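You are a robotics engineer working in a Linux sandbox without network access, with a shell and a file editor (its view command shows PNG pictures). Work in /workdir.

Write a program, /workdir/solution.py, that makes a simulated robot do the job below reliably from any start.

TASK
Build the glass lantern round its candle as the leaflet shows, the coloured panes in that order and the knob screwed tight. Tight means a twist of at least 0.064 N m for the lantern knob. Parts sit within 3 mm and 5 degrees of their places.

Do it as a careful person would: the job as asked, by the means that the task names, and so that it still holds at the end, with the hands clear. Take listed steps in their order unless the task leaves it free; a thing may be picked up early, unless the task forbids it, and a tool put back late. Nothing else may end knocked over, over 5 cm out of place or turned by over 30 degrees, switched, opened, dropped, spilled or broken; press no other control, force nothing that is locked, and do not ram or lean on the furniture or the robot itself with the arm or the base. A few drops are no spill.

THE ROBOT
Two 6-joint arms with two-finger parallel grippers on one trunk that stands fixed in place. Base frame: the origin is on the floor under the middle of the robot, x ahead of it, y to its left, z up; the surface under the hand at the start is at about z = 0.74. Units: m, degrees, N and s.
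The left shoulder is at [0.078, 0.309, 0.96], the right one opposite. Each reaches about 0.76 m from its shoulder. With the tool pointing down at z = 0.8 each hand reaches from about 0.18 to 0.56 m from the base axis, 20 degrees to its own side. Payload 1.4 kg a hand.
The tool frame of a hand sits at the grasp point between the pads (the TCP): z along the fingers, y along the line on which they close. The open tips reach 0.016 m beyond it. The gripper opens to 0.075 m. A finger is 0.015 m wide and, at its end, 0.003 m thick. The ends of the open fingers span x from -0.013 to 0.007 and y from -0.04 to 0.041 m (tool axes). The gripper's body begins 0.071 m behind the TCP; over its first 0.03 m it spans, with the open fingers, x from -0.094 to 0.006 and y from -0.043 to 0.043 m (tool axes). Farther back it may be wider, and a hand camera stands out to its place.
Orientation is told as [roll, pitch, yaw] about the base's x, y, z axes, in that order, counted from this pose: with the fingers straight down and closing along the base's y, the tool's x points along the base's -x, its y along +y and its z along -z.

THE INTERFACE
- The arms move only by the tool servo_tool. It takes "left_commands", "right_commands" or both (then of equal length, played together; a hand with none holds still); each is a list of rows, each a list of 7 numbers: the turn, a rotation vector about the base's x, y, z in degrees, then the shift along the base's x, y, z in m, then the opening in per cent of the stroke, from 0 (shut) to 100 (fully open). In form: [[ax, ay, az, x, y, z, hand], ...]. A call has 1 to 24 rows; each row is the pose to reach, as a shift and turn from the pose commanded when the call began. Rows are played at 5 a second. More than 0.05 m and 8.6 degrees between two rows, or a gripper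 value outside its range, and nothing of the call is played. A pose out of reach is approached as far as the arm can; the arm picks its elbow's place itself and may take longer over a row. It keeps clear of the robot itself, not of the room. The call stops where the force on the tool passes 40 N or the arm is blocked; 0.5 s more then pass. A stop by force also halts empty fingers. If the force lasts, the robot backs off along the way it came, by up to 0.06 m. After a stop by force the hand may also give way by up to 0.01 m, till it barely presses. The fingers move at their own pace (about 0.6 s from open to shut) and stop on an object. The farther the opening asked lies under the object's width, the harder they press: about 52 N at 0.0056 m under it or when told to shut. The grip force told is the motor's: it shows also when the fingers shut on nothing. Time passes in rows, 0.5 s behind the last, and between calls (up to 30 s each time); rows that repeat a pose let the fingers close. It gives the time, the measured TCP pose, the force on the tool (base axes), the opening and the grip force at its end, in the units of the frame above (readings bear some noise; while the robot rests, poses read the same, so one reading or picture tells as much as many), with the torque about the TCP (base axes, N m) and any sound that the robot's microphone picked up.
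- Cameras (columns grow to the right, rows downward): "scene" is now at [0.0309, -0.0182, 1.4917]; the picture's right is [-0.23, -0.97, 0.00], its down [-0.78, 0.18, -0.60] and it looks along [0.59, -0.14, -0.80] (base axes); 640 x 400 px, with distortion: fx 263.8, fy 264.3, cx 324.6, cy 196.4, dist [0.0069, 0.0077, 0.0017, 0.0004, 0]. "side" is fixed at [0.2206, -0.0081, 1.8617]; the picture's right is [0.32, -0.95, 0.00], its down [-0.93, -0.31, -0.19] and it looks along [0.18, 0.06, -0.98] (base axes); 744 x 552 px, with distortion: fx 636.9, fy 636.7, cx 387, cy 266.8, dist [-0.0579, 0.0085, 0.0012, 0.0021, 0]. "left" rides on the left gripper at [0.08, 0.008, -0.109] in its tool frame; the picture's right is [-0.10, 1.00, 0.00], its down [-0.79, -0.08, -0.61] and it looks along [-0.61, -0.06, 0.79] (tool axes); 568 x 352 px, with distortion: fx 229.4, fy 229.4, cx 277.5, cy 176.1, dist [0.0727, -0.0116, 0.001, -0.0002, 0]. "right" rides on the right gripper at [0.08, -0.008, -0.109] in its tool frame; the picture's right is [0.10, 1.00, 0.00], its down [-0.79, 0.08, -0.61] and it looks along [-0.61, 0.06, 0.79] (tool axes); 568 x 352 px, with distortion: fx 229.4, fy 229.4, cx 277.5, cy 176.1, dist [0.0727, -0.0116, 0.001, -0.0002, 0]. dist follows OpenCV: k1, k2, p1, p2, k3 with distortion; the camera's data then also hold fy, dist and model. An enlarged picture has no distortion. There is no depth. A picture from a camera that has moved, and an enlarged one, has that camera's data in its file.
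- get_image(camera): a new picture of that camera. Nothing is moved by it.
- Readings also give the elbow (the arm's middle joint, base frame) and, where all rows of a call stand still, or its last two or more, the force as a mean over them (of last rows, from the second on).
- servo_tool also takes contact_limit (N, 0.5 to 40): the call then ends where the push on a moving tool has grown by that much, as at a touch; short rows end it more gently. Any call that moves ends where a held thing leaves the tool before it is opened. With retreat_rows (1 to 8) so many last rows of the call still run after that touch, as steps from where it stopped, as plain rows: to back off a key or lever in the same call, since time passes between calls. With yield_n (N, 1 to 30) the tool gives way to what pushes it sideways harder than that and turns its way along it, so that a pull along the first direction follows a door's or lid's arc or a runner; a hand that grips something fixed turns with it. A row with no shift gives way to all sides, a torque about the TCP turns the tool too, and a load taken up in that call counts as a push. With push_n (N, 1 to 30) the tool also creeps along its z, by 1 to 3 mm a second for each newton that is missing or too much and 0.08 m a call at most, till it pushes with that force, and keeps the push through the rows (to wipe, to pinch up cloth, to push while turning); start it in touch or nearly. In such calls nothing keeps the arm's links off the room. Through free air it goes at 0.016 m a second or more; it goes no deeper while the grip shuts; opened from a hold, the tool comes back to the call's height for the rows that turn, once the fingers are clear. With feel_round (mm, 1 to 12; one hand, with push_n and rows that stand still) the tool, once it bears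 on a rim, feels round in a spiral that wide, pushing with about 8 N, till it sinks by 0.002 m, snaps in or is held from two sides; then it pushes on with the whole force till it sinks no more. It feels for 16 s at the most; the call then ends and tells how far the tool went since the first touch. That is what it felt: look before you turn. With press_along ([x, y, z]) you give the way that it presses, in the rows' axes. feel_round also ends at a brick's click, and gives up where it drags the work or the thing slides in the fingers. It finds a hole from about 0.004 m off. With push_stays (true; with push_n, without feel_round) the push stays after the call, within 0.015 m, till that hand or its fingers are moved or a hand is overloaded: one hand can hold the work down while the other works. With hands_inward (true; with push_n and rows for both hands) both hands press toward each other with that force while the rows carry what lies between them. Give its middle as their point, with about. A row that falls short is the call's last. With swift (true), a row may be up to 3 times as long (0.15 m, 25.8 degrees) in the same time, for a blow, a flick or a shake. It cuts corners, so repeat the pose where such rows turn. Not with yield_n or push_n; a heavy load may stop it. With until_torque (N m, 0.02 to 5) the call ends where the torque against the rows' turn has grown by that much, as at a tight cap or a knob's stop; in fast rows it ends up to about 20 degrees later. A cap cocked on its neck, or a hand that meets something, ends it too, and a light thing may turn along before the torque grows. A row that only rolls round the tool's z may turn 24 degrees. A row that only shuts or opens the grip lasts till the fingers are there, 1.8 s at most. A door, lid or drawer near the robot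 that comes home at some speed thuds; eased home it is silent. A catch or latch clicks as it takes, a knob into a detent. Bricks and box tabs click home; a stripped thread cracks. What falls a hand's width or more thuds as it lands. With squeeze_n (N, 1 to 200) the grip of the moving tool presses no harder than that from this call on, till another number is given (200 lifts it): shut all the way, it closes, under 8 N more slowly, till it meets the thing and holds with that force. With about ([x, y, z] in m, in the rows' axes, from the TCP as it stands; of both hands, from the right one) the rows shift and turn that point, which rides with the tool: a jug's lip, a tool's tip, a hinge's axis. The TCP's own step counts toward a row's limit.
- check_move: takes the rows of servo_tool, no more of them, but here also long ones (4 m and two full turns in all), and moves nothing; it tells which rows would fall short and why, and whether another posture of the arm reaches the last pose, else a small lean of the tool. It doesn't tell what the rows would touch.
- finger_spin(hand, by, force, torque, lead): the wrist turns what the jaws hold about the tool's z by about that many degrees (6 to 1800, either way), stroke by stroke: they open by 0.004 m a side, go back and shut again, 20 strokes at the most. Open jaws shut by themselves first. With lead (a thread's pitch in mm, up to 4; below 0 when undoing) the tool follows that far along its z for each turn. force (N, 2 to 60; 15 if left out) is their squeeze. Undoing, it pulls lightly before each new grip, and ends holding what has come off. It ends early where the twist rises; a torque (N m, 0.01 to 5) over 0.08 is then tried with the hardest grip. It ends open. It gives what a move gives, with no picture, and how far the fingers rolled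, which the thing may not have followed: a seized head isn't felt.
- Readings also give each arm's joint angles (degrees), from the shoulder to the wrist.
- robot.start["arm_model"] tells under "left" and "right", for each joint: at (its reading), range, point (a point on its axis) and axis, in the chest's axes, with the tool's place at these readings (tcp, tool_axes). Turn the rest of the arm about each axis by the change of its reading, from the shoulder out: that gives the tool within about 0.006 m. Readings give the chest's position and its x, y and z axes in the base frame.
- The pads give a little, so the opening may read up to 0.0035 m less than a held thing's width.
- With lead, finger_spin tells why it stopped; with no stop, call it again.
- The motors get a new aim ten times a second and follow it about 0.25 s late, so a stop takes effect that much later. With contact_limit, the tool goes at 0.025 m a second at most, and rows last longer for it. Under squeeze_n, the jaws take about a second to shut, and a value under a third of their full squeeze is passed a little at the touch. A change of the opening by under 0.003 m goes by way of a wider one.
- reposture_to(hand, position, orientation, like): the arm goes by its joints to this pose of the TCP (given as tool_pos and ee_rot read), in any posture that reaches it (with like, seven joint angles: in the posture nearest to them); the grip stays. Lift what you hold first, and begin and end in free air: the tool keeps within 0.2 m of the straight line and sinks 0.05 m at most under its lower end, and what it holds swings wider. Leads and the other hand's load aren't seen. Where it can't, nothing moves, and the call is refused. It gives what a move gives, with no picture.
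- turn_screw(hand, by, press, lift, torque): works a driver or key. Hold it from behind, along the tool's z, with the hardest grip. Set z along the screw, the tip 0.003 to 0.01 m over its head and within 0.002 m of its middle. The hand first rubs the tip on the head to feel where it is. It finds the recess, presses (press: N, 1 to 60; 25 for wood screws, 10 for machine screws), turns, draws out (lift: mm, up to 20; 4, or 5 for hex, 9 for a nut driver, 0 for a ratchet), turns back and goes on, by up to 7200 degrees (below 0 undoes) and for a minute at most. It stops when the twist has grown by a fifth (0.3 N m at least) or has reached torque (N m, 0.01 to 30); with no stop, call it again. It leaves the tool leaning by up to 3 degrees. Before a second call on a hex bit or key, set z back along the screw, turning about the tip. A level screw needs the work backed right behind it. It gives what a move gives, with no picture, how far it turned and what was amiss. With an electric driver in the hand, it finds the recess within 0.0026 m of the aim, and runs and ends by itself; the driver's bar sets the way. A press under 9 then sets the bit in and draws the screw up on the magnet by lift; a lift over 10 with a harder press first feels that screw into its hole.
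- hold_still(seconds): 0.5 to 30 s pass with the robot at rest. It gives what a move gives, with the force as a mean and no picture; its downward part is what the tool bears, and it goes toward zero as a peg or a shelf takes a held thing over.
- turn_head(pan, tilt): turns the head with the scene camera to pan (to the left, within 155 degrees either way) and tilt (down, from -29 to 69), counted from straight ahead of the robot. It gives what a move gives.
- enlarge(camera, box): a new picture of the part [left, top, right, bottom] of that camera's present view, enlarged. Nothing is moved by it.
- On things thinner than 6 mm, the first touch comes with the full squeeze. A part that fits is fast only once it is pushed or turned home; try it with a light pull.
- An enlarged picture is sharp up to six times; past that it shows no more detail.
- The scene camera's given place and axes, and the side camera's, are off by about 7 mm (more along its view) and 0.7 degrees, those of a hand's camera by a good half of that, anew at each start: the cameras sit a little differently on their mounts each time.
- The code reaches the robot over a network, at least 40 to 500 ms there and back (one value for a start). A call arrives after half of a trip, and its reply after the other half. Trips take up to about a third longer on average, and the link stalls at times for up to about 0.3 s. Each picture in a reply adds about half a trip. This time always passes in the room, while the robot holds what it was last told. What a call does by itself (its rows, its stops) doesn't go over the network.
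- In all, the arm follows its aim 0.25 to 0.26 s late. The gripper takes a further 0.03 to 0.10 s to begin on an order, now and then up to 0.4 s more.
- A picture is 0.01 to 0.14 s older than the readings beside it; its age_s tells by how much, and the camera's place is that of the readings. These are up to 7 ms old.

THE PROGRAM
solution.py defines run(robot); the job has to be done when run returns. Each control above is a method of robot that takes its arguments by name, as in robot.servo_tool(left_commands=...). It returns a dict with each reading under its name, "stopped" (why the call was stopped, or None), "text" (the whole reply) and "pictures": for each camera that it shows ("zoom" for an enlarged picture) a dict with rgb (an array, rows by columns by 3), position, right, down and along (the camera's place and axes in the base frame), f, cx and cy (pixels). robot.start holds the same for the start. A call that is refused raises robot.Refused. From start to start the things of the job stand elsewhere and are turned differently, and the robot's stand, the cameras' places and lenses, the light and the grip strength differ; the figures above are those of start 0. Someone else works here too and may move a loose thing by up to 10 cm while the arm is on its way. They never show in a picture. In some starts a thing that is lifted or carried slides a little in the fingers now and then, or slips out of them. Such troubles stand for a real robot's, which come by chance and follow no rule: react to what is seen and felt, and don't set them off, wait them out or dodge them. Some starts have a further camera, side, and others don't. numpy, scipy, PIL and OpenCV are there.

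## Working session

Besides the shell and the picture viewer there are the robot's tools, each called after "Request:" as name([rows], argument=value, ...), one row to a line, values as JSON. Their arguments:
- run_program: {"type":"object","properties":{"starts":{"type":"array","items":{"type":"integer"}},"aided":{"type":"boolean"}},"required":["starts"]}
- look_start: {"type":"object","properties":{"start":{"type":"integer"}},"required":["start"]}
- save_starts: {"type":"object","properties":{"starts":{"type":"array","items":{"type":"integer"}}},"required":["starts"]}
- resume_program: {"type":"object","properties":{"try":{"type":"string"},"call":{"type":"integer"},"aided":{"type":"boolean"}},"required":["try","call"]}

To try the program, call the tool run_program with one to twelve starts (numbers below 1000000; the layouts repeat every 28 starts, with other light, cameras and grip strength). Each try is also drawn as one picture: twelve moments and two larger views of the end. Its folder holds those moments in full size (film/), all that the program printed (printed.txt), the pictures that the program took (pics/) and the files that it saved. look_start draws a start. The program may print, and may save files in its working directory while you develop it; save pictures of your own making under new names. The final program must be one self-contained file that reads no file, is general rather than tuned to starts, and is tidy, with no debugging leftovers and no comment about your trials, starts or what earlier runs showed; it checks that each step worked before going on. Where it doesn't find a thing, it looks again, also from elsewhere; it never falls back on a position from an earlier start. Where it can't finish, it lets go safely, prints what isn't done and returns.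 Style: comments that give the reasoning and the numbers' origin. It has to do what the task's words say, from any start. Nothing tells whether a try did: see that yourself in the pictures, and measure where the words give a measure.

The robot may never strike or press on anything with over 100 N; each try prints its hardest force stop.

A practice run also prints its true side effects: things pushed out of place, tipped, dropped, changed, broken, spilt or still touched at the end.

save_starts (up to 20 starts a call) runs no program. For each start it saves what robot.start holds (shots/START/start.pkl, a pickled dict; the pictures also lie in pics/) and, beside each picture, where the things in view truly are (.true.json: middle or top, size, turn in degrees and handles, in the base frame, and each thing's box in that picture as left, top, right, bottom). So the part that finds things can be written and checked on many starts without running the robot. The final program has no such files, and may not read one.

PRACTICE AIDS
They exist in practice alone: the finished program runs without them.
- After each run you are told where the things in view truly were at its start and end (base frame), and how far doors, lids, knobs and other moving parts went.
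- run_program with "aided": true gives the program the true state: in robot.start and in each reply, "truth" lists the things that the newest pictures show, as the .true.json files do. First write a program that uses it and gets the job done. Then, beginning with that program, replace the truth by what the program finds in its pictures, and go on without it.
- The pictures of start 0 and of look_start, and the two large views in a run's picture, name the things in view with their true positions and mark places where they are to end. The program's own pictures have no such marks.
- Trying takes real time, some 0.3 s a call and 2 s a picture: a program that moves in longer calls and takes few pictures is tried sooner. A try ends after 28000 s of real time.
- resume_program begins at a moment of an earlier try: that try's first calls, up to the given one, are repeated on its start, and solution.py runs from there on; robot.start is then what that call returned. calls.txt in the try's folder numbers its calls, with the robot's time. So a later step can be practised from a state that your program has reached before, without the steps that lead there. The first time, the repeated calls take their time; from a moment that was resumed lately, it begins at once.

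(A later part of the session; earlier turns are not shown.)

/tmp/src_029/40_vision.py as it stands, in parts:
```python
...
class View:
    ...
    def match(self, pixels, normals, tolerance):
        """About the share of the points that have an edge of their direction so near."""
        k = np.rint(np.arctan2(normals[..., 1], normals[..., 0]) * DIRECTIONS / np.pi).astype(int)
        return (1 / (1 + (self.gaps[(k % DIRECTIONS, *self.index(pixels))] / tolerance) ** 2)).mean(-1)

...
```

```bash
cd /workdir; n=$(grep -n "CHECKPOINT fit_part knob" runs/032_start129/log.txt | head -1 | cut -d: -f1); tail -n +$((n-3)) runs/032_start129/log.txt | head -130 | cut -c1-250
```

```text
556 t880   look right base:None post_4:None post_1:None post_3:None post_2:None roof:0.93/425[-0.1 0.4 0.0 | -0.4 -0.2 -0.7]
557 t880   look scene base:1.00/69[-0.0 -0.0 -0.0 | 0.1 -0.1 -0.0] post_4:None post_1:None post_3:0.90/73[0.0 0.0 -0.0 | -0.0 -0.0 0.0] post_2:0.93/73[0.0 0.0 0.0 | -0.0 0.0 -0.0] roof:0.95/330[0.0 -0.1 -0.0 | 0.3 0.2 0.5]
557 t880   off [0.0 -0.1 -0.0 | -0.0 -0.3 0.6] tgt [0.0 -0.1 0.2 | 0.1 -0.3 1.0] sd [0.17 0.13 0.57 0.65 0.65 0.35]
557 t880 CHECKPOINT fit_part knob
558 t880   look scene base:1.00/42[-0.0 -0.0 -0.0 | 0.0 -0.0 -0.0] pane_holder:0.98/88[0.0 0.0 0.0 | 0.0 -0.0 0.0] post_holder:0.98/90[0.0 0.0 -0.0 | -0.0 -0.0 0.0] knob:0.56/134[0.0 0.0 0.0 | 0.0 -0.0 -0.0]
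558 t880 > take left knob ease 0.82 tilt 45 pad [-0. -0. 16.] q [-69.  60. -16. -89.  -5.  -4.]
560 t888   move r [ 204 -519 1067] err [ 1.6  0.  -1.3] dq [ 0.32  0.5  -0.21  0.18 -0.12 -0.19] w51.1 F [0.3, -0.9, 0.3] Tz 0.0
562 t900   move l [ 275 -240  819] err [5.  0.4 6.7] dq [ 0.39 -0.67 -0.08  0.21  0.34  0.27] w46.3 F [0.6, 0.6, 0.4] Tz -0.01
563 t900   look left knob:0.88/155[0.0 0.0 -0.0 | -0.5 0.3 -0.0]
564 t903   move l [ 273 -250  757] err [-0.4  3.4 -0.8] dq [ 0.1  -0.4   0.74  0.13 -0.09 -0.05] w46.3 F [-0.9, 0.0, 0.1] Tz 0.01
565 t903   look left knob:0.89/141[0.0 0.0 -0.0 | -0.0 -0.2 -0.1]
566 t908   land .2345. [0.3 0.1 0.1 | -0.7 -0.7 0.3] trim [-0.3  0.5  0.1 -0.1 -0.2 -0.2]
567 t908   look left knob:0.88/141[-0.0 -0.0 0.0 | 0.3 -0.1 0.1]
569 t913   pursue l [ 269 -247  789] err [ -3.1   7.6 -24.2] [ 2.4  0.9 -0. ] F [-0.4, -0.2, -1.7] [0.0, 0.0, 0.01]
570 t915   pursue l [ 273 -254  813] err [ 0.   0.6 -0.2] [ 0.4 -0.   0. ] F [0.1, -0.5, -1.4] [0.01, 0.0, -0.03]
570 t915 CHECKPOINT enter left knob
571 t915   look scene knob:None
572 t915   look left knob:0.80/104[-0.1 0.1 -0.0 | -1.1 -0.6 0.0]
573 t919    ROBOT servo_tool stopped in row 12 (left hand): the held thing left the tool; the commanded pose is now the measured one left joints allow a turn about the tool's z of: [160.0, -80.0] / heard: thud / stopped in row 12 (left hand): the hel
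573 t919   move l [ 385 -127  937] err [  -5.4 -160.3  -79.1] dq [ -7.18  15.11  -3.66 -29.89 -17.72 -30.73] w0.0 F [-0.1, 0.5, -0.1] Tz 0.0
573 t919 TROUBLE in enter left knob : the left arm stopped in row 12 (left hand): the held thing left the tool; the commanded pose is now the measured one
573 t919 CHECKPOINT recover
574 t920   move l [ 385 -128  937] err [ 0.1 -0.3 -0.1] dq [ 0.    0.06 -0.06 -0.03 -0.01  0.05] w0.0 F [0.2, 0.7, -0.4] Tz -0.01
576 t921   look scene base:1.00/65[0.0 -0.0 -0.0 | -0.0 -0.0 -0.0] pane_holder:None post_holder:0.95/60[-0.0 0.0 -0.0 | 0.0 -0.0 0.0]
577 t921   look scene pane_holder:None
579 t921   look scene knob:0.83/142[-0.0 0.0 -0.0 | -0.7 -1.5 0.0]
581 t930   move l [ 203  549 1059] err [ 1.1 -0.5 -5.8] dq [-0.49  0.08  1.17 -0.76  0.3  -0.36] w18.1 F [1.0, 0.1, 0.4] Tz -0.01
582 t931   in_step left True moved [ 0.12  0.1  -0.93  0.75 -0.1   0.26] strain [ 0.2  -0.18 -0.24  0.02 -0.2   0.1 ]
583 t931   look scene base:0.98/47[-0.0 -0.0 -0.0 | 0.0 0.0 -0.0] pane_holder:1.00/98[0.0 0.0 0.0 | 0.1 -0.0 0.0] post_holder:0.98/101[-0.0 0.0 0.0 | 0.0 -0.0 0.0] knob:0.49/140[0.0 -0.0 0.0 | 0.0 -0.0 -0.0]
584 t931   look scene knob:0.80/142[-0.0 0.0 -0.0 | -0.0 -0.0 -0.0]
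584 t931 > locate knob
585 t931   look scene knob:0.81/141[-0.2 0.2 0.0 | -0.1 -0.1 -0.1]
585 t931 CHECKPOINT fit_part knob
586 t931   look scene base:1.00/46[-0.0 -0.0 -0.0 | 0.0 0.0 -0.0] pane_holder:1.00/98[0.0 0.0 0.0 | 0.0 -0.0 0.0] post_holder:0.98/101[-0.0 0.0 0.0 | 0.0 -0.0 0.0] knob:0.50/140[0.1 -0.1 0.0 | 0.1 0.0 -0.0]
587 t931   look scene knob:0.80/140[-0.1 0.1 0.0 | -0.0 -0.1 -0.1]
587 t931 > take left knob ease 0.80 tilt 45 pad [ 0.  0. 16.] q [-62.  54.  -4. -96.  -1.  -1.]
590 t948   move l [ 322 -189  821] err [-1.6 -4.6  8.8] dq [-0.29 -0.78 -0.16 -0.15 -0.36 -0.48] w46.0 F [0.0, 0.0, -0.4] Tz -0.03
591 t948   look left knob:0.92/156[0.2 -0.1 -0.0 | 0.2 0.9 -0.4]
592 t951   move l [ 327 -194  756] err [-2.3  3.  -2. ] dq [-0.06 -0.22  0.58  0.26 -0.03  0.02] w46.0 F [-0.1, 0.3, 0.3] Tz -0.01
593 t951   look left knob:0.88/145[-0.0 0.0 -0.0 | -0.5 -0.0 0.3]
594 t956   land .234.6 [-0.1 0.7 0.0 | 4.1 0.3 -0.2] trim [0.2 0.5 0.1 0.1 0.3 0.3]
595 t956   look left knob:0.89/145[0.0 -0.0 -0.0 | -0.5 0.2 -0.1]
596 t962   land .2345. [-0.1 -0.3 -0.1 | 0.6 0.8 0.6] trim [0.2 0.5 0.1 0.1 0.3 0.3]
597 t962   look left knob:0.89/145[0.0 -0.0 -0.1 | -0.6 0.4 -0.2]
599 t966   pursue l [ 326 -189  787] err [ -4.6   8.2 -25.1] [2.5 1.2 0. ] F [0.4, -0.1, -0.7] [-0.04, 0.01, 0.0]
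600 t968   pursue l [ 330 -196  811] err [-0.8  0.6 -0.3] [ 0.4  0.1 -0.1] F [-0.1, -0.1, -0.9] [-0.01, 0.01, 0.02]
600 t968 CHECKPOINT enter left knob
601 t968   look scene knob:None
602 t968   look left knob:0.81/105[0.5 0.8 0.0 | 1.0 -1.0 0.4]
603 t974   move l [ 387   28 1009] err [-2.3 -4.6 -5.1] dq [-0.43  0.57  0.1  -0.4  -0.62 -0.5 ] w27.0 F [0.5, -1.3, 0.5] Tz -0.01
604 t974   look scene base:None roof:0.86/295[-0.0 0.0 -0.0 | -0.1 -0.1 0.1] knob:None
605 t974   look left base:None roof:0.95/258[-0.1 0.1 0.0 | -0.2 0.1 -0.3] JUMP-roof:0.98/257[-0.1 -0.1 -0.1 | -0.5 0.2 -0.3] knob:0.76/98[-0.1 0.2 -0.0 | 0.1 0.1 -0.1]
605 t974   off [0.2 -0.7 -0.8 | -1.7 4.9 37.0] tgt [0.2 -0.7 -0.8 | -1.7 4.9 37.0] sd [0.51 0.43 4.29 0.33 0.49 0.17]
606 t979   land .23456 [-0.4 0.1 4.7 | 0.0 -0.6 0.6] trim [ 0.3 -0.4 -0.1  0.3  0.4  0.3]
606 t979   at [-0.4 0.1 4.7 | 0.0 -0.6 22.6] F[1.2, -1.3, 0.3]
607 t979   look left base:None roof:0.97/295[-0.0 0.0 -0.0 | -0.2 -0.3 0.1] knob:0.74/98[0.1 -0.1 0.0 | -0.2 -0.2 -0.1]
608 t979   look scene base:None roof:0.85/261[-0.1 -0.1 0.0 | 0.7 0.0 0.4] knob:None
608 t979   off [-0.3 -0.0 4.7 | -0.1 -1.2 22.4] tgt [-0.3 -0.0 4.7 | -0.1 -1.2 22.4] sd [0.37 0.33 4.29 0.24 0.36 0.12]
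609 t979   look left base:None roof:0.98/295[-0.0 0.0 -0.0 | -0.0 -0.0 0.0] knob:0.74/97[0.1 -0.0 0.0 | -0.1 -0.1 -0.0]
610 t979   look scene base:None roof:0.84/265[0.0 -0.0 0.0 | -0.0 -0.0 0.0] JUMP-roof:0.92/263[-0.2 -0.9 -0.0 | -0.9 -0.3 3.0] knob:None
610 t979 TROUBLE in enter left knob : the roof has come off its pins
610 t979 CHECKPOINT recover
610 t979   at [0.2 -0.8 4.7 | -1.7 -2.8 19.3] F[1.2, -1.3, 0.3]
611 t982   pursue l [ 389   34 1009] err [-0.6  1.  -0.8] [-0.2 -0.1  0. ] F [-0.3, -0.7, -1.0] [0.0, 0.03, 0.0]
612 t982   look scene base:1.00/60[-0.0 -0.0 -0.0 | 0.0 -0.0 -0.0] pane_holder:0.99/67[0.0 0.0 0.0 | 0.0 -0.0 -0.0] post_holder:0.98/141[-0.0 -0.0 0.0 | 0.0 -0.0 0.0]
613 t988    ROBOT servo_tool stopped in row 24 (left hand): the held thing left the tool; the commanded pose is now the measured one left joints allow a turn about the tool's z of: [130.0, -120.0] / heard: thud / stopped in row 24 (left hand): the he
613 t988   move l [ 223  542 1064] err [21.8 -7.5 -1.2] dq [-5.32  1.94 -1.46  0.54  2.02  3.46] w0.0 F [0.1, 0.3, -0.2] Tz 0.01
614 t989   in_step left True moved [ 0.07 -0.01  0.    0.   -0.06 -0.03] strain [-0.07  0.01 -0.   -0.    0.06  0.03]
615 t989   look scene base:1.00/66[-0.0 -0.0 0.0 | 0.0 -0.0 -0.0] pane_holder:0.99/137[0.0 -0.0 -0.0 | 0.0 -0.0 0.0] post_holder:0.94/141[-0.0 -0.0 0.0 | 0.0 -0.0 0.0]
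615 t989 > locate roof
616 t989   look scene roof:0.92/599[0.4 1.1 0.1 | 0.4 0.3 -2.6]
616 t989 > put_back left knob
616 t989 > put_down left knob
617 t989   look scene knob:0.04/47[-0.1 0.0 0.0 | -0.1 -0.2 0.4]
618 t989   look left knob:0.30/82[0.0 -0.0 0.0 | 0.0 0.0 0.0]
619 t1008   move l [ 580   69 1074] err [252.2 266.3 283.9] dq [ 34.84 -28.    -5.68  18.18  18.93  49.52] w0.0 F [-0.1, 0.0, -0.1] Tz -0.02
619 t1008 TROUBLE in put_down left knob : the knob has left the fingers
619 t1008 CHECKPOINT recover
620 t1008   look scene base:1.00/66[0.0 -0.0 0.0 | 0.0 0.0 -0.0] pane_holder:1.00/137[0.0 -0.0 0.0 | 0.0 -0.0 0.0] post_holder:0.94/141[-0.0 -0.0 0.0 | 0.0 -0.0 0.0]
622 t1008   look scene knob:0.22/114[0.0 -0.0 0.1 | 3.5 -0.5 -0.0]
623 t1008   look scene knob:0.23/140[-0.0 0.0 -0.1 | -6.1 -5.8 0.0]
624 t1008   look scene knob:0.27/140[-0.0 0.0 -0.1 | -4.7 -8.7 0.0]
626 t1016   move l [ 204  552 1065] err [ 2.4  1.9 -0.5] dq [-0.27  0.47 -0.19 -0.38  0.12  0.22] w0.0 F [0.2, 0.2, -0.9] Tz 0.0
627 t1016   look scene base:0.98/66[0.0 -0.0 0.0 | 0.0 -0.0 -0.0] pane_holder:0.99/137[0.0 -0.0 -0.0 | 0.0 -0.0 0.0] post_holder:0.94/141[-0.0 0.0 0.0 | 0.0 -0.0 0.0]
627 t1016 > locate knob
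628 t1016   look scene knob:0.00/140[-0.0 -0.0 0.0 | -0.0 0.0 0.0]
629 t1016   look scene knob:0.27/125[-1.2 0.5 -0.0 | 4.5 2.0 -3.2]
629 t1016 > search knob
631 t1016   look scene knob:0.24/140[0.0 -0.0 -0.0 | 3.2 2.6 -0.0]
632 t1016   look scene knob:0.16/115[0.0 -0.0 -0.0 | -0.8 4.3 -0.0]
633 t1016   look scene knob:0.22/138[0.0 -0.0 -0.0 | 0.4 0.9 -0.0]
634 t1016   look scene knob:0.10/61[0.3 -0.3 -0.0 | -2.0 -2.0 -7.8]
635 t1016   look scene knob:0.18/148[2.2 -3.9 -0.0 | 0.4 0.2 4.4]
636 t1016   look scene knob:0.33/138[1.3 2.2 -0.0 | -2.1 1.2 -0.4]
637 t1024   move l [ 390  141 1109] err [0.1 1.5 0.8] dq [ 0.32 -0.08 -0.25  0.2  -0.28  0.48] w0.0 F [-0.1, -0.1, 0.4] Tz -0.01
639 t1024   look left knob:0.22/146[-0.0 0.0 -0.1 | -4.8 -3.5 0.2]
640 t1024   look left knob:0.23/146[-0.0 0.0 -0.0 | -3.6 -7.3 0.4]
641 t1024   look left knob:0.21/144[0.0 -0.0 0.0 | 3.1 3.2 -0.8]
642 t1024   look left knob:0.32/157[-4.9 4.9 -0.0 | -1.1 -1.0 8.9]
643 t1024   look left knob:0.43/125[-3.0 -2.9 0.1 | -6.1 5.4 -6.6]
644 t1024   look left knob:0.14/148[0.6 -2.1 -0.0 | 1.5 0.4 -1.5]
645 t1031   move l [ 201  550 1065] err [-0.1 -0.   0.1] dq [-0.1   0.28 -0.34  0.37  0.06 -0.53] w0.0 F [0.1, -1.0, -0.2] Tz 0.0
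646 t1036   move l [ 284  191 1119] err [ 2.2  1.3 -3. ] dq [ 0.3   0.3   0.39 -0.32  0.14 -0.16] w0.0 F [-0.1, 0.3, -0.8] Tz -0.01
648 t1036   look left knob:0.22/142[-0.0 0.0 -0.1 | -3.8 -3.1 0.4]
649 t1036   look left knob:0.23/96[-0.1 0.1 -0.1 | -4.8 -1.5 1.3]
650 t1036   look left knob:0.16/25[-0.0 0.0 0.0 | 1.2 -1.2 0.1]
651 t1036   look left knob:0.31/157[1.1 -0.7 0.0 | -1.3 -2.7 -0.9]
652 t1036   look left knob:0.00/17[-0.0 -0.0 -0.0 | 0.0 0.0 -0.0]
653 t1036   look left knob:0.15/60[-0.2 0.3 -0.2 | -7.8 -4.2 -5.3]
654 t1042   move l [ 202  548 1067] err [ 1. -2.  2.] dq [-0.17 -0.29 -0.22  0.32 -0.31  0.27] w0.0 F [0.5, -0.6, -0.4] Tz 0.02
655 t1047   move r [ 359 -129 1116] err [ 0.3 -2.3 -2.6] dq [-0.48  0.06  0.25  0.16  0.3  -0.59] w51.1 F [0.1, -0.3, -0.5] Tz 0.01
657 t1047   look right knob:0.25/142[0.0 0.0 0.0 | 0.1 -0.0 0.1]
658 t1047   look right knob:0.23/142[0.0 -0.0 -0.0 | 0.9 3.0 -0.5]
659 t1047   look right knob:None
660 t1047   look right knob:0.29/134[-0.1 0.1 -0.1 | -2.9 -1.9 2.7]
661 t1047   look right knob:0.39/158[-2.8 2.8 0.0 | -2.3 -3.2 0.3]
662 t1047   look right knob:None
663 t1053   move r [ 203 -520 1067] err [ 1.3 -0.6 -1.2] dq [ 0.43  0.78 -0.49  0.38 -0.45 -0.02] w51.1 F [1.0, -1.0, 0.9] Tz -0.04
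664 t1058   move r [ 275 -176 1093] err [ 3.  -1.8 -0.5] dq [-0.44  0.6  -0.32 -0.07 -0.1   0.31] w51.1 F [0.4, -1.0, 1.2] Tz 0.03
666 t1058   look right knob:None
667 t1058   look right knob:0.35/144[0.1 -0.1 0.1 | 6.0 0.3 -1.9]
668 t1058   look right knob:0.22/144[0.0 -0.0 -0.0 | 1.2 1.9 -0.7]
669 t1058   look right knob:0.37/146[-0.2 0.2 0.2 | -3.3 -7.2 1.2]
670 t1058   look right knob:0.30/122[-0.2 0.2 -0.0 | -0.3 -0.2 1.7]
671 t1058   look right knob:None
672 t1064   move r [ 203 -516 1065] err [ 1.1  3.7 -3.2] dq [ 0.36  0.22  0.25  0.6   0.27 -0.36] w51.1 F [-0.1, 0.1, 0.3] Tz 0.03
672 t1064 TROUBLE in search knob : the knob is not to be seen
672 t1064 CHECKPOINT recover
673 t1064   look scene base:0.98/66[0.0 -0.0 0.0 | 0.0 -0.0 -0.0] pane_holder:0.99/137[0.0 -0.0 -0.0 | 0.0 -0.0 0.0] post_holder:0.96/141[-0.0 0.0 0.0 | 0.0 -0.0 0.0]
675 t1064   look scene knob:0.31/140[-0.0 0.0 -0.0 | -5.5 0.3 0.0]
```

View /workdir/runs/032_start129/film.png

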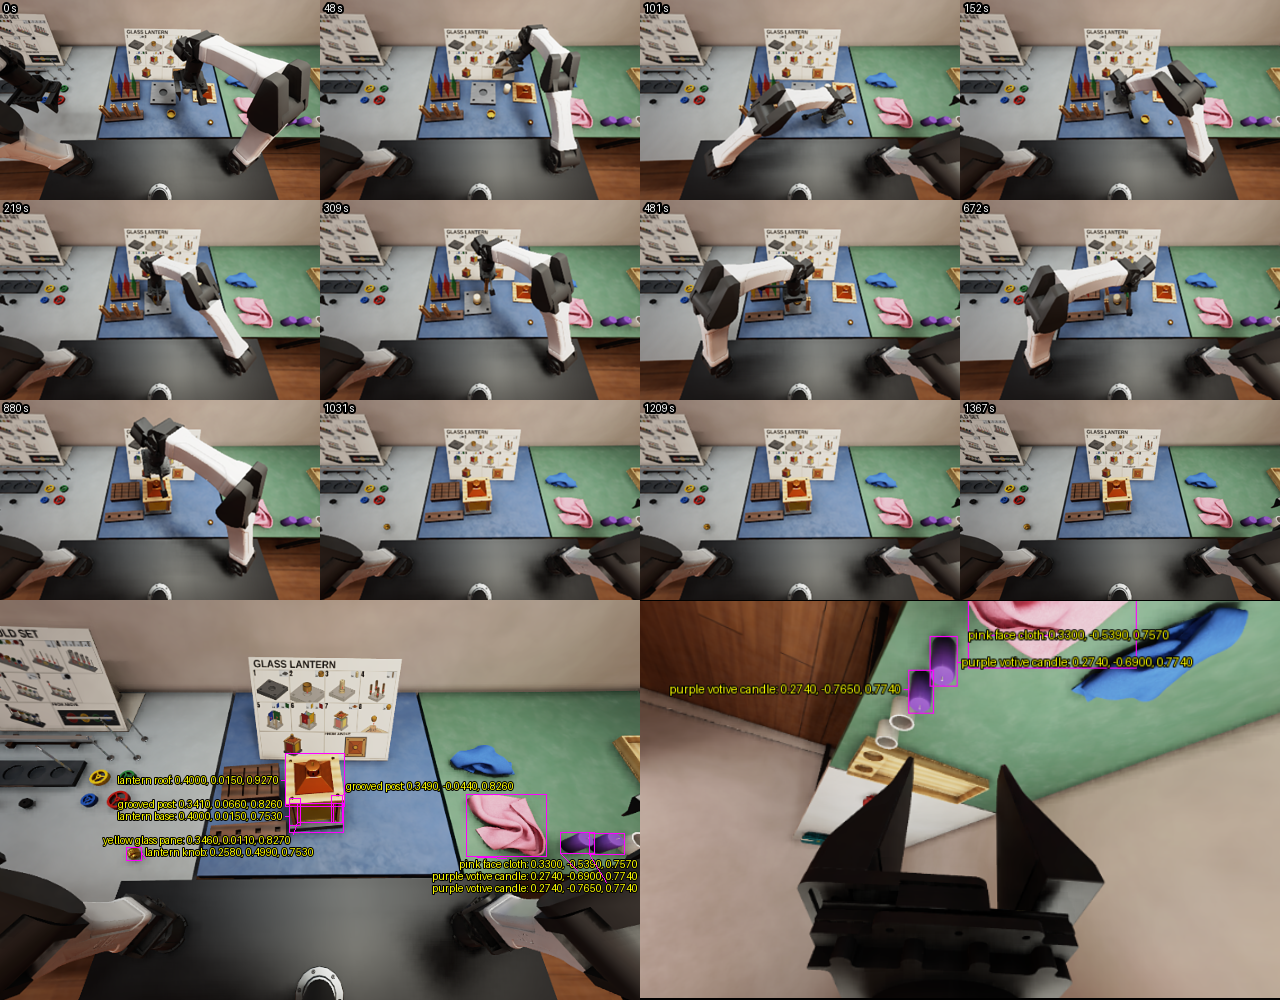

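```bash
cd /workdir; grep -H -A2 -E "ROBOT.*left the tool|TROUBLE.*left the fingers" runs/02[5-9]*/log.txt runs/032*/log.txt | grep -v "^--" | cut -c1-210 | sed 's/ROBOT servo_tool//; s/the commanded pose.*one//' | grep -v CHECKPOINT; echo; grep -H TROUBLE runs/02[89]*/log.txt runs/032*/log.txt | grep -v "start128\|start129" | cut -c6-150
```

```text
runs/028_start39/log.txt:661 t1197     stopped in row 11 (right hand): the held thing left the tool;  right joints allow a turn about the tool's z of: [
runs/028_start39/log.txt-661 t1197 TROUBLE in fit_part knob : the right arm stopped in row 11 (right hand): the held thing left the tool; 
runs/029_start116/log.txt:126 t235     stopped in row 12 (right hand): the held thing left the tool;  right joints allow a turn about the tool's z of: [
runs/029_start116/log.txt-126 t235 TROUBLE in fit_part candle : the right arm stopped in row 12 (right hand): the held thing left the tool; 
runs/029_start118/log.txt:68 t108     stopped in row 6 (right hand): the held thing left the tool;  right joints allow a turn about the tool's z of: [90
runs/029_start118/log.txt-68 t108 TROUBLE in shift_base : the right arm stopped in row 6 (right hand): the held thing left the tool; 
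runs/032_start129/log.txt:573 t919     stopped in row 12 (left hand): the held thing left the tool;  left joints allow a turn about the tool's z of: [16
runs/032_start129/log.txt-573 t919   move l [ 385 -127  937] err [  -5.4 -160.3  -79.1] dq [ -7.18  15.11  -3.66 -29.89 -17.72 -30.73] w0.0 F [-0.1, 0.5, -0.1] Tz 0.0
runs/032_start129/log.txt-573 t919 TROUBLE in enter left knob : the left arm stopped in row 12 (left hand): the held thing left the tool; 
runs/032_start129/log.txt:613 t988     stopped in row 24 (left hand): the held thing left the tool;  left joints allow a turn about the tool's z of: [13
runs/032_start129/log.txt-613 t988   move l [ 223  542 1064] err [21.8 -7.5 -1.2] dq [-5.32  1.94 -1.46  0.54  2.02  3.46] w0.0 F [0.1, 0.3, -0.2] Tz 0.01
runs/032_start129/log.txt-614 t989   in_step left True moved [ 0.07 -0.01  0.    0.   -0.06 -0.03] strain [-0.07  0.01 -0.   -0.    0.06  0.03]
runs/032_start129/log.txt:619 t1008 TROUBLE in put_down left knob : the knob has left the fingers
runs/032_start129/log.txt-620 t1008   look scene base:1.00/66[0.0 -0.0 0.0 | 0.0 0.0 -0.0] pane_holder:1.00/137[0.0 -0.0 0.0 | 0.0 -0.0 0.0] post_holder:0.94/141[-0.0 -0.0 0.0 | 0.0 -0.0 0.0]
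runs/032_start139/log.txt:117 t198     stopped in row 9 (right hand): the held thing left the tool;  right joints allow a turn about the tool's z of: [1
runs/032_start139/log.txt-117 t198   move r [ 509 -148  908] err [  49.1 -211.2   41.6] dq [-25.53 -27.48  39.93 -25.87   1.55  -7.29] w0.0 F [1.5, 0.4, 0.0] Tz -0.01
runs/032_start139/log.txt-117 t198 TROUBLE in enter right candle : the right arm stopped in row 9 (right hand): the held thing left the tool; 

028_start2/log.txt:850 t1643 TROUBLE in screw left knob : the knob does not get tight
028_start23/log.txt:347 t685 TROUBLE in enter right cup : the cup does not go in
028_start23/log.txt:769 t1600 TROUBLE in lower left blue pane : the blue pane jams
028_start39/log.txt:397 t721 TROUBLE in lower left blue pane : the blue pane jams
028_start39/log.txt:661 t1197 TROUBLE in fit_part knob : the right arm stopped in row 11 (right hand): the held thing left the tool; the commande
029_start113/log.txt:112 t174 TROUBLE in fit_part candle : something has been moved
029_start116/log.txt:126 t235 TROUBLE in fit_part candle : the right arm stopped in row 12 (right hand): the held thing left the tool; the comman
029_start118/log.txt:68 t108 TROUBLE in shift_base : the right arm stopped in row 6 (right hand): the held thing left the tool; the commanded pos
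029_start121/log.txt:545 t896 TROUBLE in fit_part knob : the knob is not where it was
029_start125/log.txt:137 t247 TROUBLE in fit_part post 2 : something has been moved
029_start125/log.txt:566 t946 TROUBLE in screw left knob : the roof has come off its pins
032_start139/log.txt:117 t198 TROUBLE in enter right candle : the right arm stopped in row 9 (right hand): the held thing left the tool; the comm
032_start139/log.txt:533 t899 TROUBLE in fit_part knob : the knob is not where it was
```

```bash
cd /workdir; awk '$1>=108 && $1<=140' runs/032_start139/log.txt | cut -c1-220; echo; echo slides; grep -H -oE "^[0-9]+ t[0-9]+ +look (left|right) .*" runs/02[89]*/log.txt runs/032*/log.txt | python3 -c "
import sys,re
for l in sys.stdin:
    for m in re.finditer(r'JUMP-(\w+):([\d.]+)/(\d+)\[(.*?)\]',l):
        v=[float(x) for x in m.group(4).replace('|','').split()]
        if v[5]<-3.5 and float(m.group(2))>.7: print(l.split()[0][5:],m.group(0))
"
```

```text
108 t180   look right candle:0.95/139[-0.0 -0.0 -0.0 | 0.0 -0.4 0.1]
109 t185   land .2345. [-0.3 0.6 0.1 | 3.5 0.1 1.1] trim [-0.4 -0.3  0.   0.1  0.4 -0.1]
110 t185   look right candle:0.92/143[0.0 0.0 0.0 | -0.1 0.5 -0.0]
111 t190   land 1234.. [-0.2 0.2 0.2 | 1.3 0.7 0.6] trim [-0.4 -0.3  0.   0.1  0.4 -0.1]
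112 t190   look right candle:0.97/143[-0.0 -0.0 -0.1 | 0.2 -0.7 0.1]
114 t195   pursue r [ 416 -246  834] err [ -7.7  -0.7 -11.7] [-0.2  1.9  0.1] F [0.2, 1.0, -0.9] [-0.02, 0.0, -0.03]
114 t195 CHECKPOINT enter right candle
115 t195   look scene candle:1.00/45[-0.1 -0.0 0.0 | -0.1 1.0 -0.3]
116 t195   look right candle:0.88/100[-0.2 -0.2 0.0 | -0.1 0.4 0.2] JUMP-candle:0.99/98[-0.1 -0.6 -0.0 | 1.2 0.7 -0.1]
117 t198    ROBOT servo_tool stopped in row 9 (right hand): the held thing left the tool; the commanded pose is now the measured one right joints allow a turn about the tool's z of: [110.0, -130.0] / stopped in row 9 (ri
117 t198   move r [ 509 -148  908] err [  49.1 -211.2   41.6] dq [-25.53 -27.48  39.93 -25.87   1.55  -7.29] w0.0 F [1.5, 0.4, 0.0] Tz -0.01
117 t198 TROUBLE in enter right candle : the right arm stopped in row 9 (right hand): the held thing left the tool; the commanded pose is now the measured one
117 t198 CHECKPOINT recover
118 t200   move r [ 510 -148  908] err [ 0.1 -0.5 -0.1] dq [-0.    0.01 -0.03  0.05 -0.21 -0.12] w0.0 F [1.2, -0.5, -0.8] Tz 0.0
120 t201   look scene base:1.00/146[0.0 -0.0 0.0 | 0.0 0.0 -0.0] pane_holder:1.00/56[-0.0 -0.0 -0.0 | 0.0 0.0 -0.0] post_holder:1.00/76[-0.0 0.0 -0.0 | -0.0 -0.0 0.0] roof:0.96/363[-0.0 -0.0 0.0 | -0.0 0.0 0.0] knob:0.49
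121 t201   look scene knob:0.80/134[-0.0 0.0 0.0 | 0.0 -0.0 0.0]
123 t201   look scene candle:0.96/55[-0.0 -0.0 -0.0 | -1.5 -0.5 0.0]
124 t207   move r [ 201 -522 1068] err [ 2.6 -0.9  0.4] dq [ 0.45  0.49 -0.44 -0.   -0.24 -0.43] w18.0 F [0.6, -0.4, 0.3] Tz -0.01
125 t208   in_step right True moved [-0.17 -0.09  0.11 -0.07  0.12  0.03] strain [-0.12 -0.4   0.33  0.07  0.12  0.4 ]
126 t208   look scene base:1.00/137[0.0 -0.0 0.0 | 0.0 0.0 -0.0] pane_holder:0.98/52[-0.0 -0.0 -0.0 | 0.0 0.0 -0.0] post_holder:0.99/70[-0.0 0.0 -0.0 | -0.0 -0.0 0.0] candle:0.94/90[0.0 -0.0 -0.0 | -0.2 0.2 -0.0] roof:0.
127 t208   look scene knob:0.81/134[-0.0 0.0 0.0 | 0.0 -0.0 0.0]
127 t208 > locate candle
128 t208   look scene candle:0.98/108[0.0 -0.1 -0.0 | -0.3 0.1 -0.0]
128 t208 CHECKPOINT fit_part candle
129 t208   look scene base:1.00/137[0.0 -0.0 0.0 | 0.0 0.0 -0.0] pane_holder:0.98/52[-0.0 -0.0 -0.0 | 0.0 0.0 -0.0] post_holder:0.99/70[-0.0 0.0 -0.0 | -0.0 -0.0 0.0] candle:0.96/90[-0.1 -0.2 0.0 | 0.3 -0.1 -0.0] roof:0.
129 t208 > take right candle ease 0.96 tilt 45 pad [ 0.  0. 48.] q [  13.   24.   47. -115.   -6.   -7.]
131 t217   move r [ 449 -211  849] err [3.7 0.2 5.1] dq [-0.26 -0.44 -0.26 -0.31  0.26 -0.54] w55.8 F [-0.1, -0.2, 1.6] Tz 0.0
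132 t217   look right candle:0.93/135[-0.1 0.0 -0.0 | 0.2 -1.0 0.0]
133 t220   move r [ 455 -211  789] err [-4.8 -0.3 -1.3] dq [ 0.18 -0.42  0.45  0.79 -0.2  -0.12] w55.8 F [-1.3, -0.6, 1.1] Tz -0.02
134 t220   look right candle:0.94/150[-0.0 0.0 -0.0 | 0.1 -0.5 -0.1]
135 t226   land 1234.. [0.1 0.5 -0.5 | 3.5 -0.5 0.4] trim [ 0.2  0.3  0.2  0.2 -0.2  0.4]
136 t226   look right candle:0.93/152[-0.0 0.0 -0.0 | 0.1 -0.2 0.0]
137 t231   land .234.6 [0.2 0.1 -0.3 | 1.0 0.4 0.3] trim [ 0.2  0.3  0.2  0.2 -0.2  0.4]
138 t231   look right candle:0.95/152[0.0 0.0 0.0 | 0.0 0.1 0.0]
140 t236   pursue r [ 451 -213  831] err [ -8.1  -1.7 -13.4] [-0.5  2.1 -0. ] F [-0.2, -0.2, -1.1] [0.01, 0.0, 0.0]

slides
028_start23/log.txt:140 JUMP-cup:0.84/115[0.8 -1.6 -0.0 | 0.7 0.3 -6.5]
028_start23/log.txt:173 JUMP-cup:0.87/99[1.3 -0.2 -0.0 | 0.5 1.5 -3.6]
028_start23/log.txt:177 JUMP-cup:0.90/93[0.2 3.4 0.0 | 2.5 1.7 -5.9]
028_start23/log.txt:186 JUMP-cup:0.88/115[1.1 -0.7 0.0 | 1.3 2.1 -4.4]
028_start23/log.txt:190 JUMP-cup:0.88/115[1.4 -1.0 -0.0 | 0.9 2.1 -4.6]
028_start23/log.txt:201 JUMP-cup:0.83/88[1.1 -1.3 0.0 | 0.2 -1.5 -6.4]
028_start23/log.txt:205 JUMP-cup:0.88/91[0.2 0.2 0.0 | -0.8 -1.2 -4.3]
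028_start23/log.txt:217 JUMP-cup:0.86/95[0.8 -0.3 0.0 | -1.1 -0.8 -4.1]
028_start23/log.txt:229 JUMP-cup:0.92/93[0.2 1.2 -0.0 | -1.5 -0.8 -4.1]
028_start23/log.txt:233 JUMP-cup:0.87/92[0.2 1.8 0.0 | -1.9 -0.8 -3.6]
028_start23/log.txt:254 JUMP-cup:0.92/92[0.6 0.0 -0.0 | -1.0 -0.4 -4.9]
028_start23/log.txt:258 JUMP-cup:0.88/94[0.4 -0.3 0.0 | -1.3 -0.7 -4.6]
028_start23/log.txt:262 JUMP-cup:0.91/93[0.6 -0.0 -0.0 | -1.4 -0.6 -4.2]
028_start23/log.txt:274 JUMP-cup:0.87/95[0.4 0.0 -0.0 | -1.4 -0.6 -4.4]
028_start23/log.txt:286 JUMP-cup:0.93/95[0.4 -0.1 -0.0 | -1.3 -0.4 -4.3]
028_start23/log.txt:299 JUMP-cup:0.92/95[0.4 -0.2 -0.0 | -1.2 -0.5 -4.3]
028_start23/log.txt:303 JUMP-cup:0.92/93[0.5 0.3 -0.0 | -1.3 -0.6 -4.4]
028_start23/log.txt:311 JUMP-cup:0.92/93[0.7 0.2 -0.0 | -1.3 -0.5 -3.6]
028_start23/log.txt:317 JUMP-cup:0.89/91[0.5 0.4 -0.0 | -1.3 -0.5 -4.4]
028_start23/log.txt:329 JUMP-cup:0.92/93[0.1 -0.3 -0.0 | -1.0 -0.6 -4.3]
028_start23/log.txt:342 JUMP-cup:0.90/93[1.0 0.2 -0.0 | -1.4 -0.1 -3.8]
028_start23/log.txt:436 JUMP-cup:0.79/96[1.3 -0.5 0.0 | 2.1 -0.1 -3.9]
028_start23/log.txt:440 JUMP-cup:0.78/96[0.9 -0.1 -0.0 | 1.7 1.5 -3.6]
028_start23/log.txt:448 JUMP-cup:0.87/86[1.4 -0.1 -0.1 | 1.1 2.0 -4.5]
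028_start23/log.txt:452 JUMP-cup:0.85/86[-0.7 0.9 -0.0 | 0.6 0.4 -4.1]
028_start23/log.txt:465 JUMP-cup:0.93/104[-0.1 0.1 -0.0 | -0.3 1.3 -5.1]
028_start23/log.txt:767 JUMP-blue_pane:0.90/78[1.4 0.2 0.1 | 0.7 2.7 -6.0]
028_start23/log.txt:849 JUMP-green_pane:1.00/72[-0.3 -0.3 -0.2 | 1.4 0.4 -5.8]
028_start33/log.txt:308 JUMP-blue_pane:0.98/66[0.2 1.2 -0.0 | -1.1 0.2 -9.1]
028_start39/log.txt:395 JUMP-blue_pane:0.93/74[0.2 0.2 0.7 | 4.3 2.0 -3.9]
029_start116/log.txt:331 JUMP-blue_pane:1.00/83[0.2 0.2 -0.6 | -2.7 -1.7 -4.0]
029_start118/log.txt:122 JUMP-cup:1.00/98[-1.4 1.1 0.0 | 0.4 -1.1 -4.2]
029_start118/log.txt:350 JUMP-green_pane:0.94/70[0.4 0.8 -0.6 | -3.5 -1.4 -4.6]
```

```bash
cd /workdir; python3 - <<'E'
import glob,re
res={}
for f in sorted(glob.glob('runs/02[89]_*/log.txt')+glob.glob('runs/032_*/log.txt')):
    for l in open(f):
        if 'CHECKPOINT' in l: break
        m=re.match(r'\d+ t\d+ +look scene (\w+):([\d.]+)/(\d+)\[[^\]]*\]( JUMP-\w+:([\d.]+)\S*\[[^\]]*\])?$',l.strip())
        if m: res.setdefault(m.group(1),[]).append(float(m.group(5) or m.group(2)))
for k,v in res.items(): print(k,len(v),sorted(v)[:12])
E
awk '$1>=672' runs/032_start129/log.txt | grep -E "knob:0\.[5-9]" | cut -c1-150
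```

```text
roof 26 [0.86, 0.87, 0.88, 0.88, 0.88, 0.89, 0.92, 0.93, 0.93, 0.93, 0.93, 0.93]
base 26 [0.91, 0.97, 0.98, 0.99, 0.99, 0.99, 0.99, 0.99, 1.0, 1.0, 1.0, 1.0]
pane_holder 26 [0.84, 0.86, 0.87, 0.89, 0.94, 0.96, 0.96, 0.97, 0.97, 0.97, 0.98, 0.98]
post_holder 26 [0.74, 0.75, 0.76, 0.77, 0.77, 0.77, 0.77, 0.78, 0.78, 0.79, 0.8, 0.8]
candle 26 [0.9, 0.92, 0.93, 0.94, 0.95, 0.95, 0.96, 0.96, 0.96, 0.96, 0.96, 0.97]
cup 26 [0.8, 0.88, 0.89, 0.93, 0.94, 0.94, 0.95, 0.97, 0.97, 0.98, 0.98, 0.99]
knob 26 [0.65, 0.74, 0.74, 0.75, 0.76, 0.78, 0.78, 0.78, 0.8, 0.8, 0.8, 0.8]
877 t1260   look right knob:0.86/21[1.2 1.2 0.1 | -4.9 5.4 -2.4]
911 t1288   look left knob:0.97/33[-3.0 3.0 0.0 | -2.8 -3.2 -0.4]
935 t1304   look left knob:0.52/124[-0.0 0.0 -0.0 | -3.7 -5.8 0.3]
```

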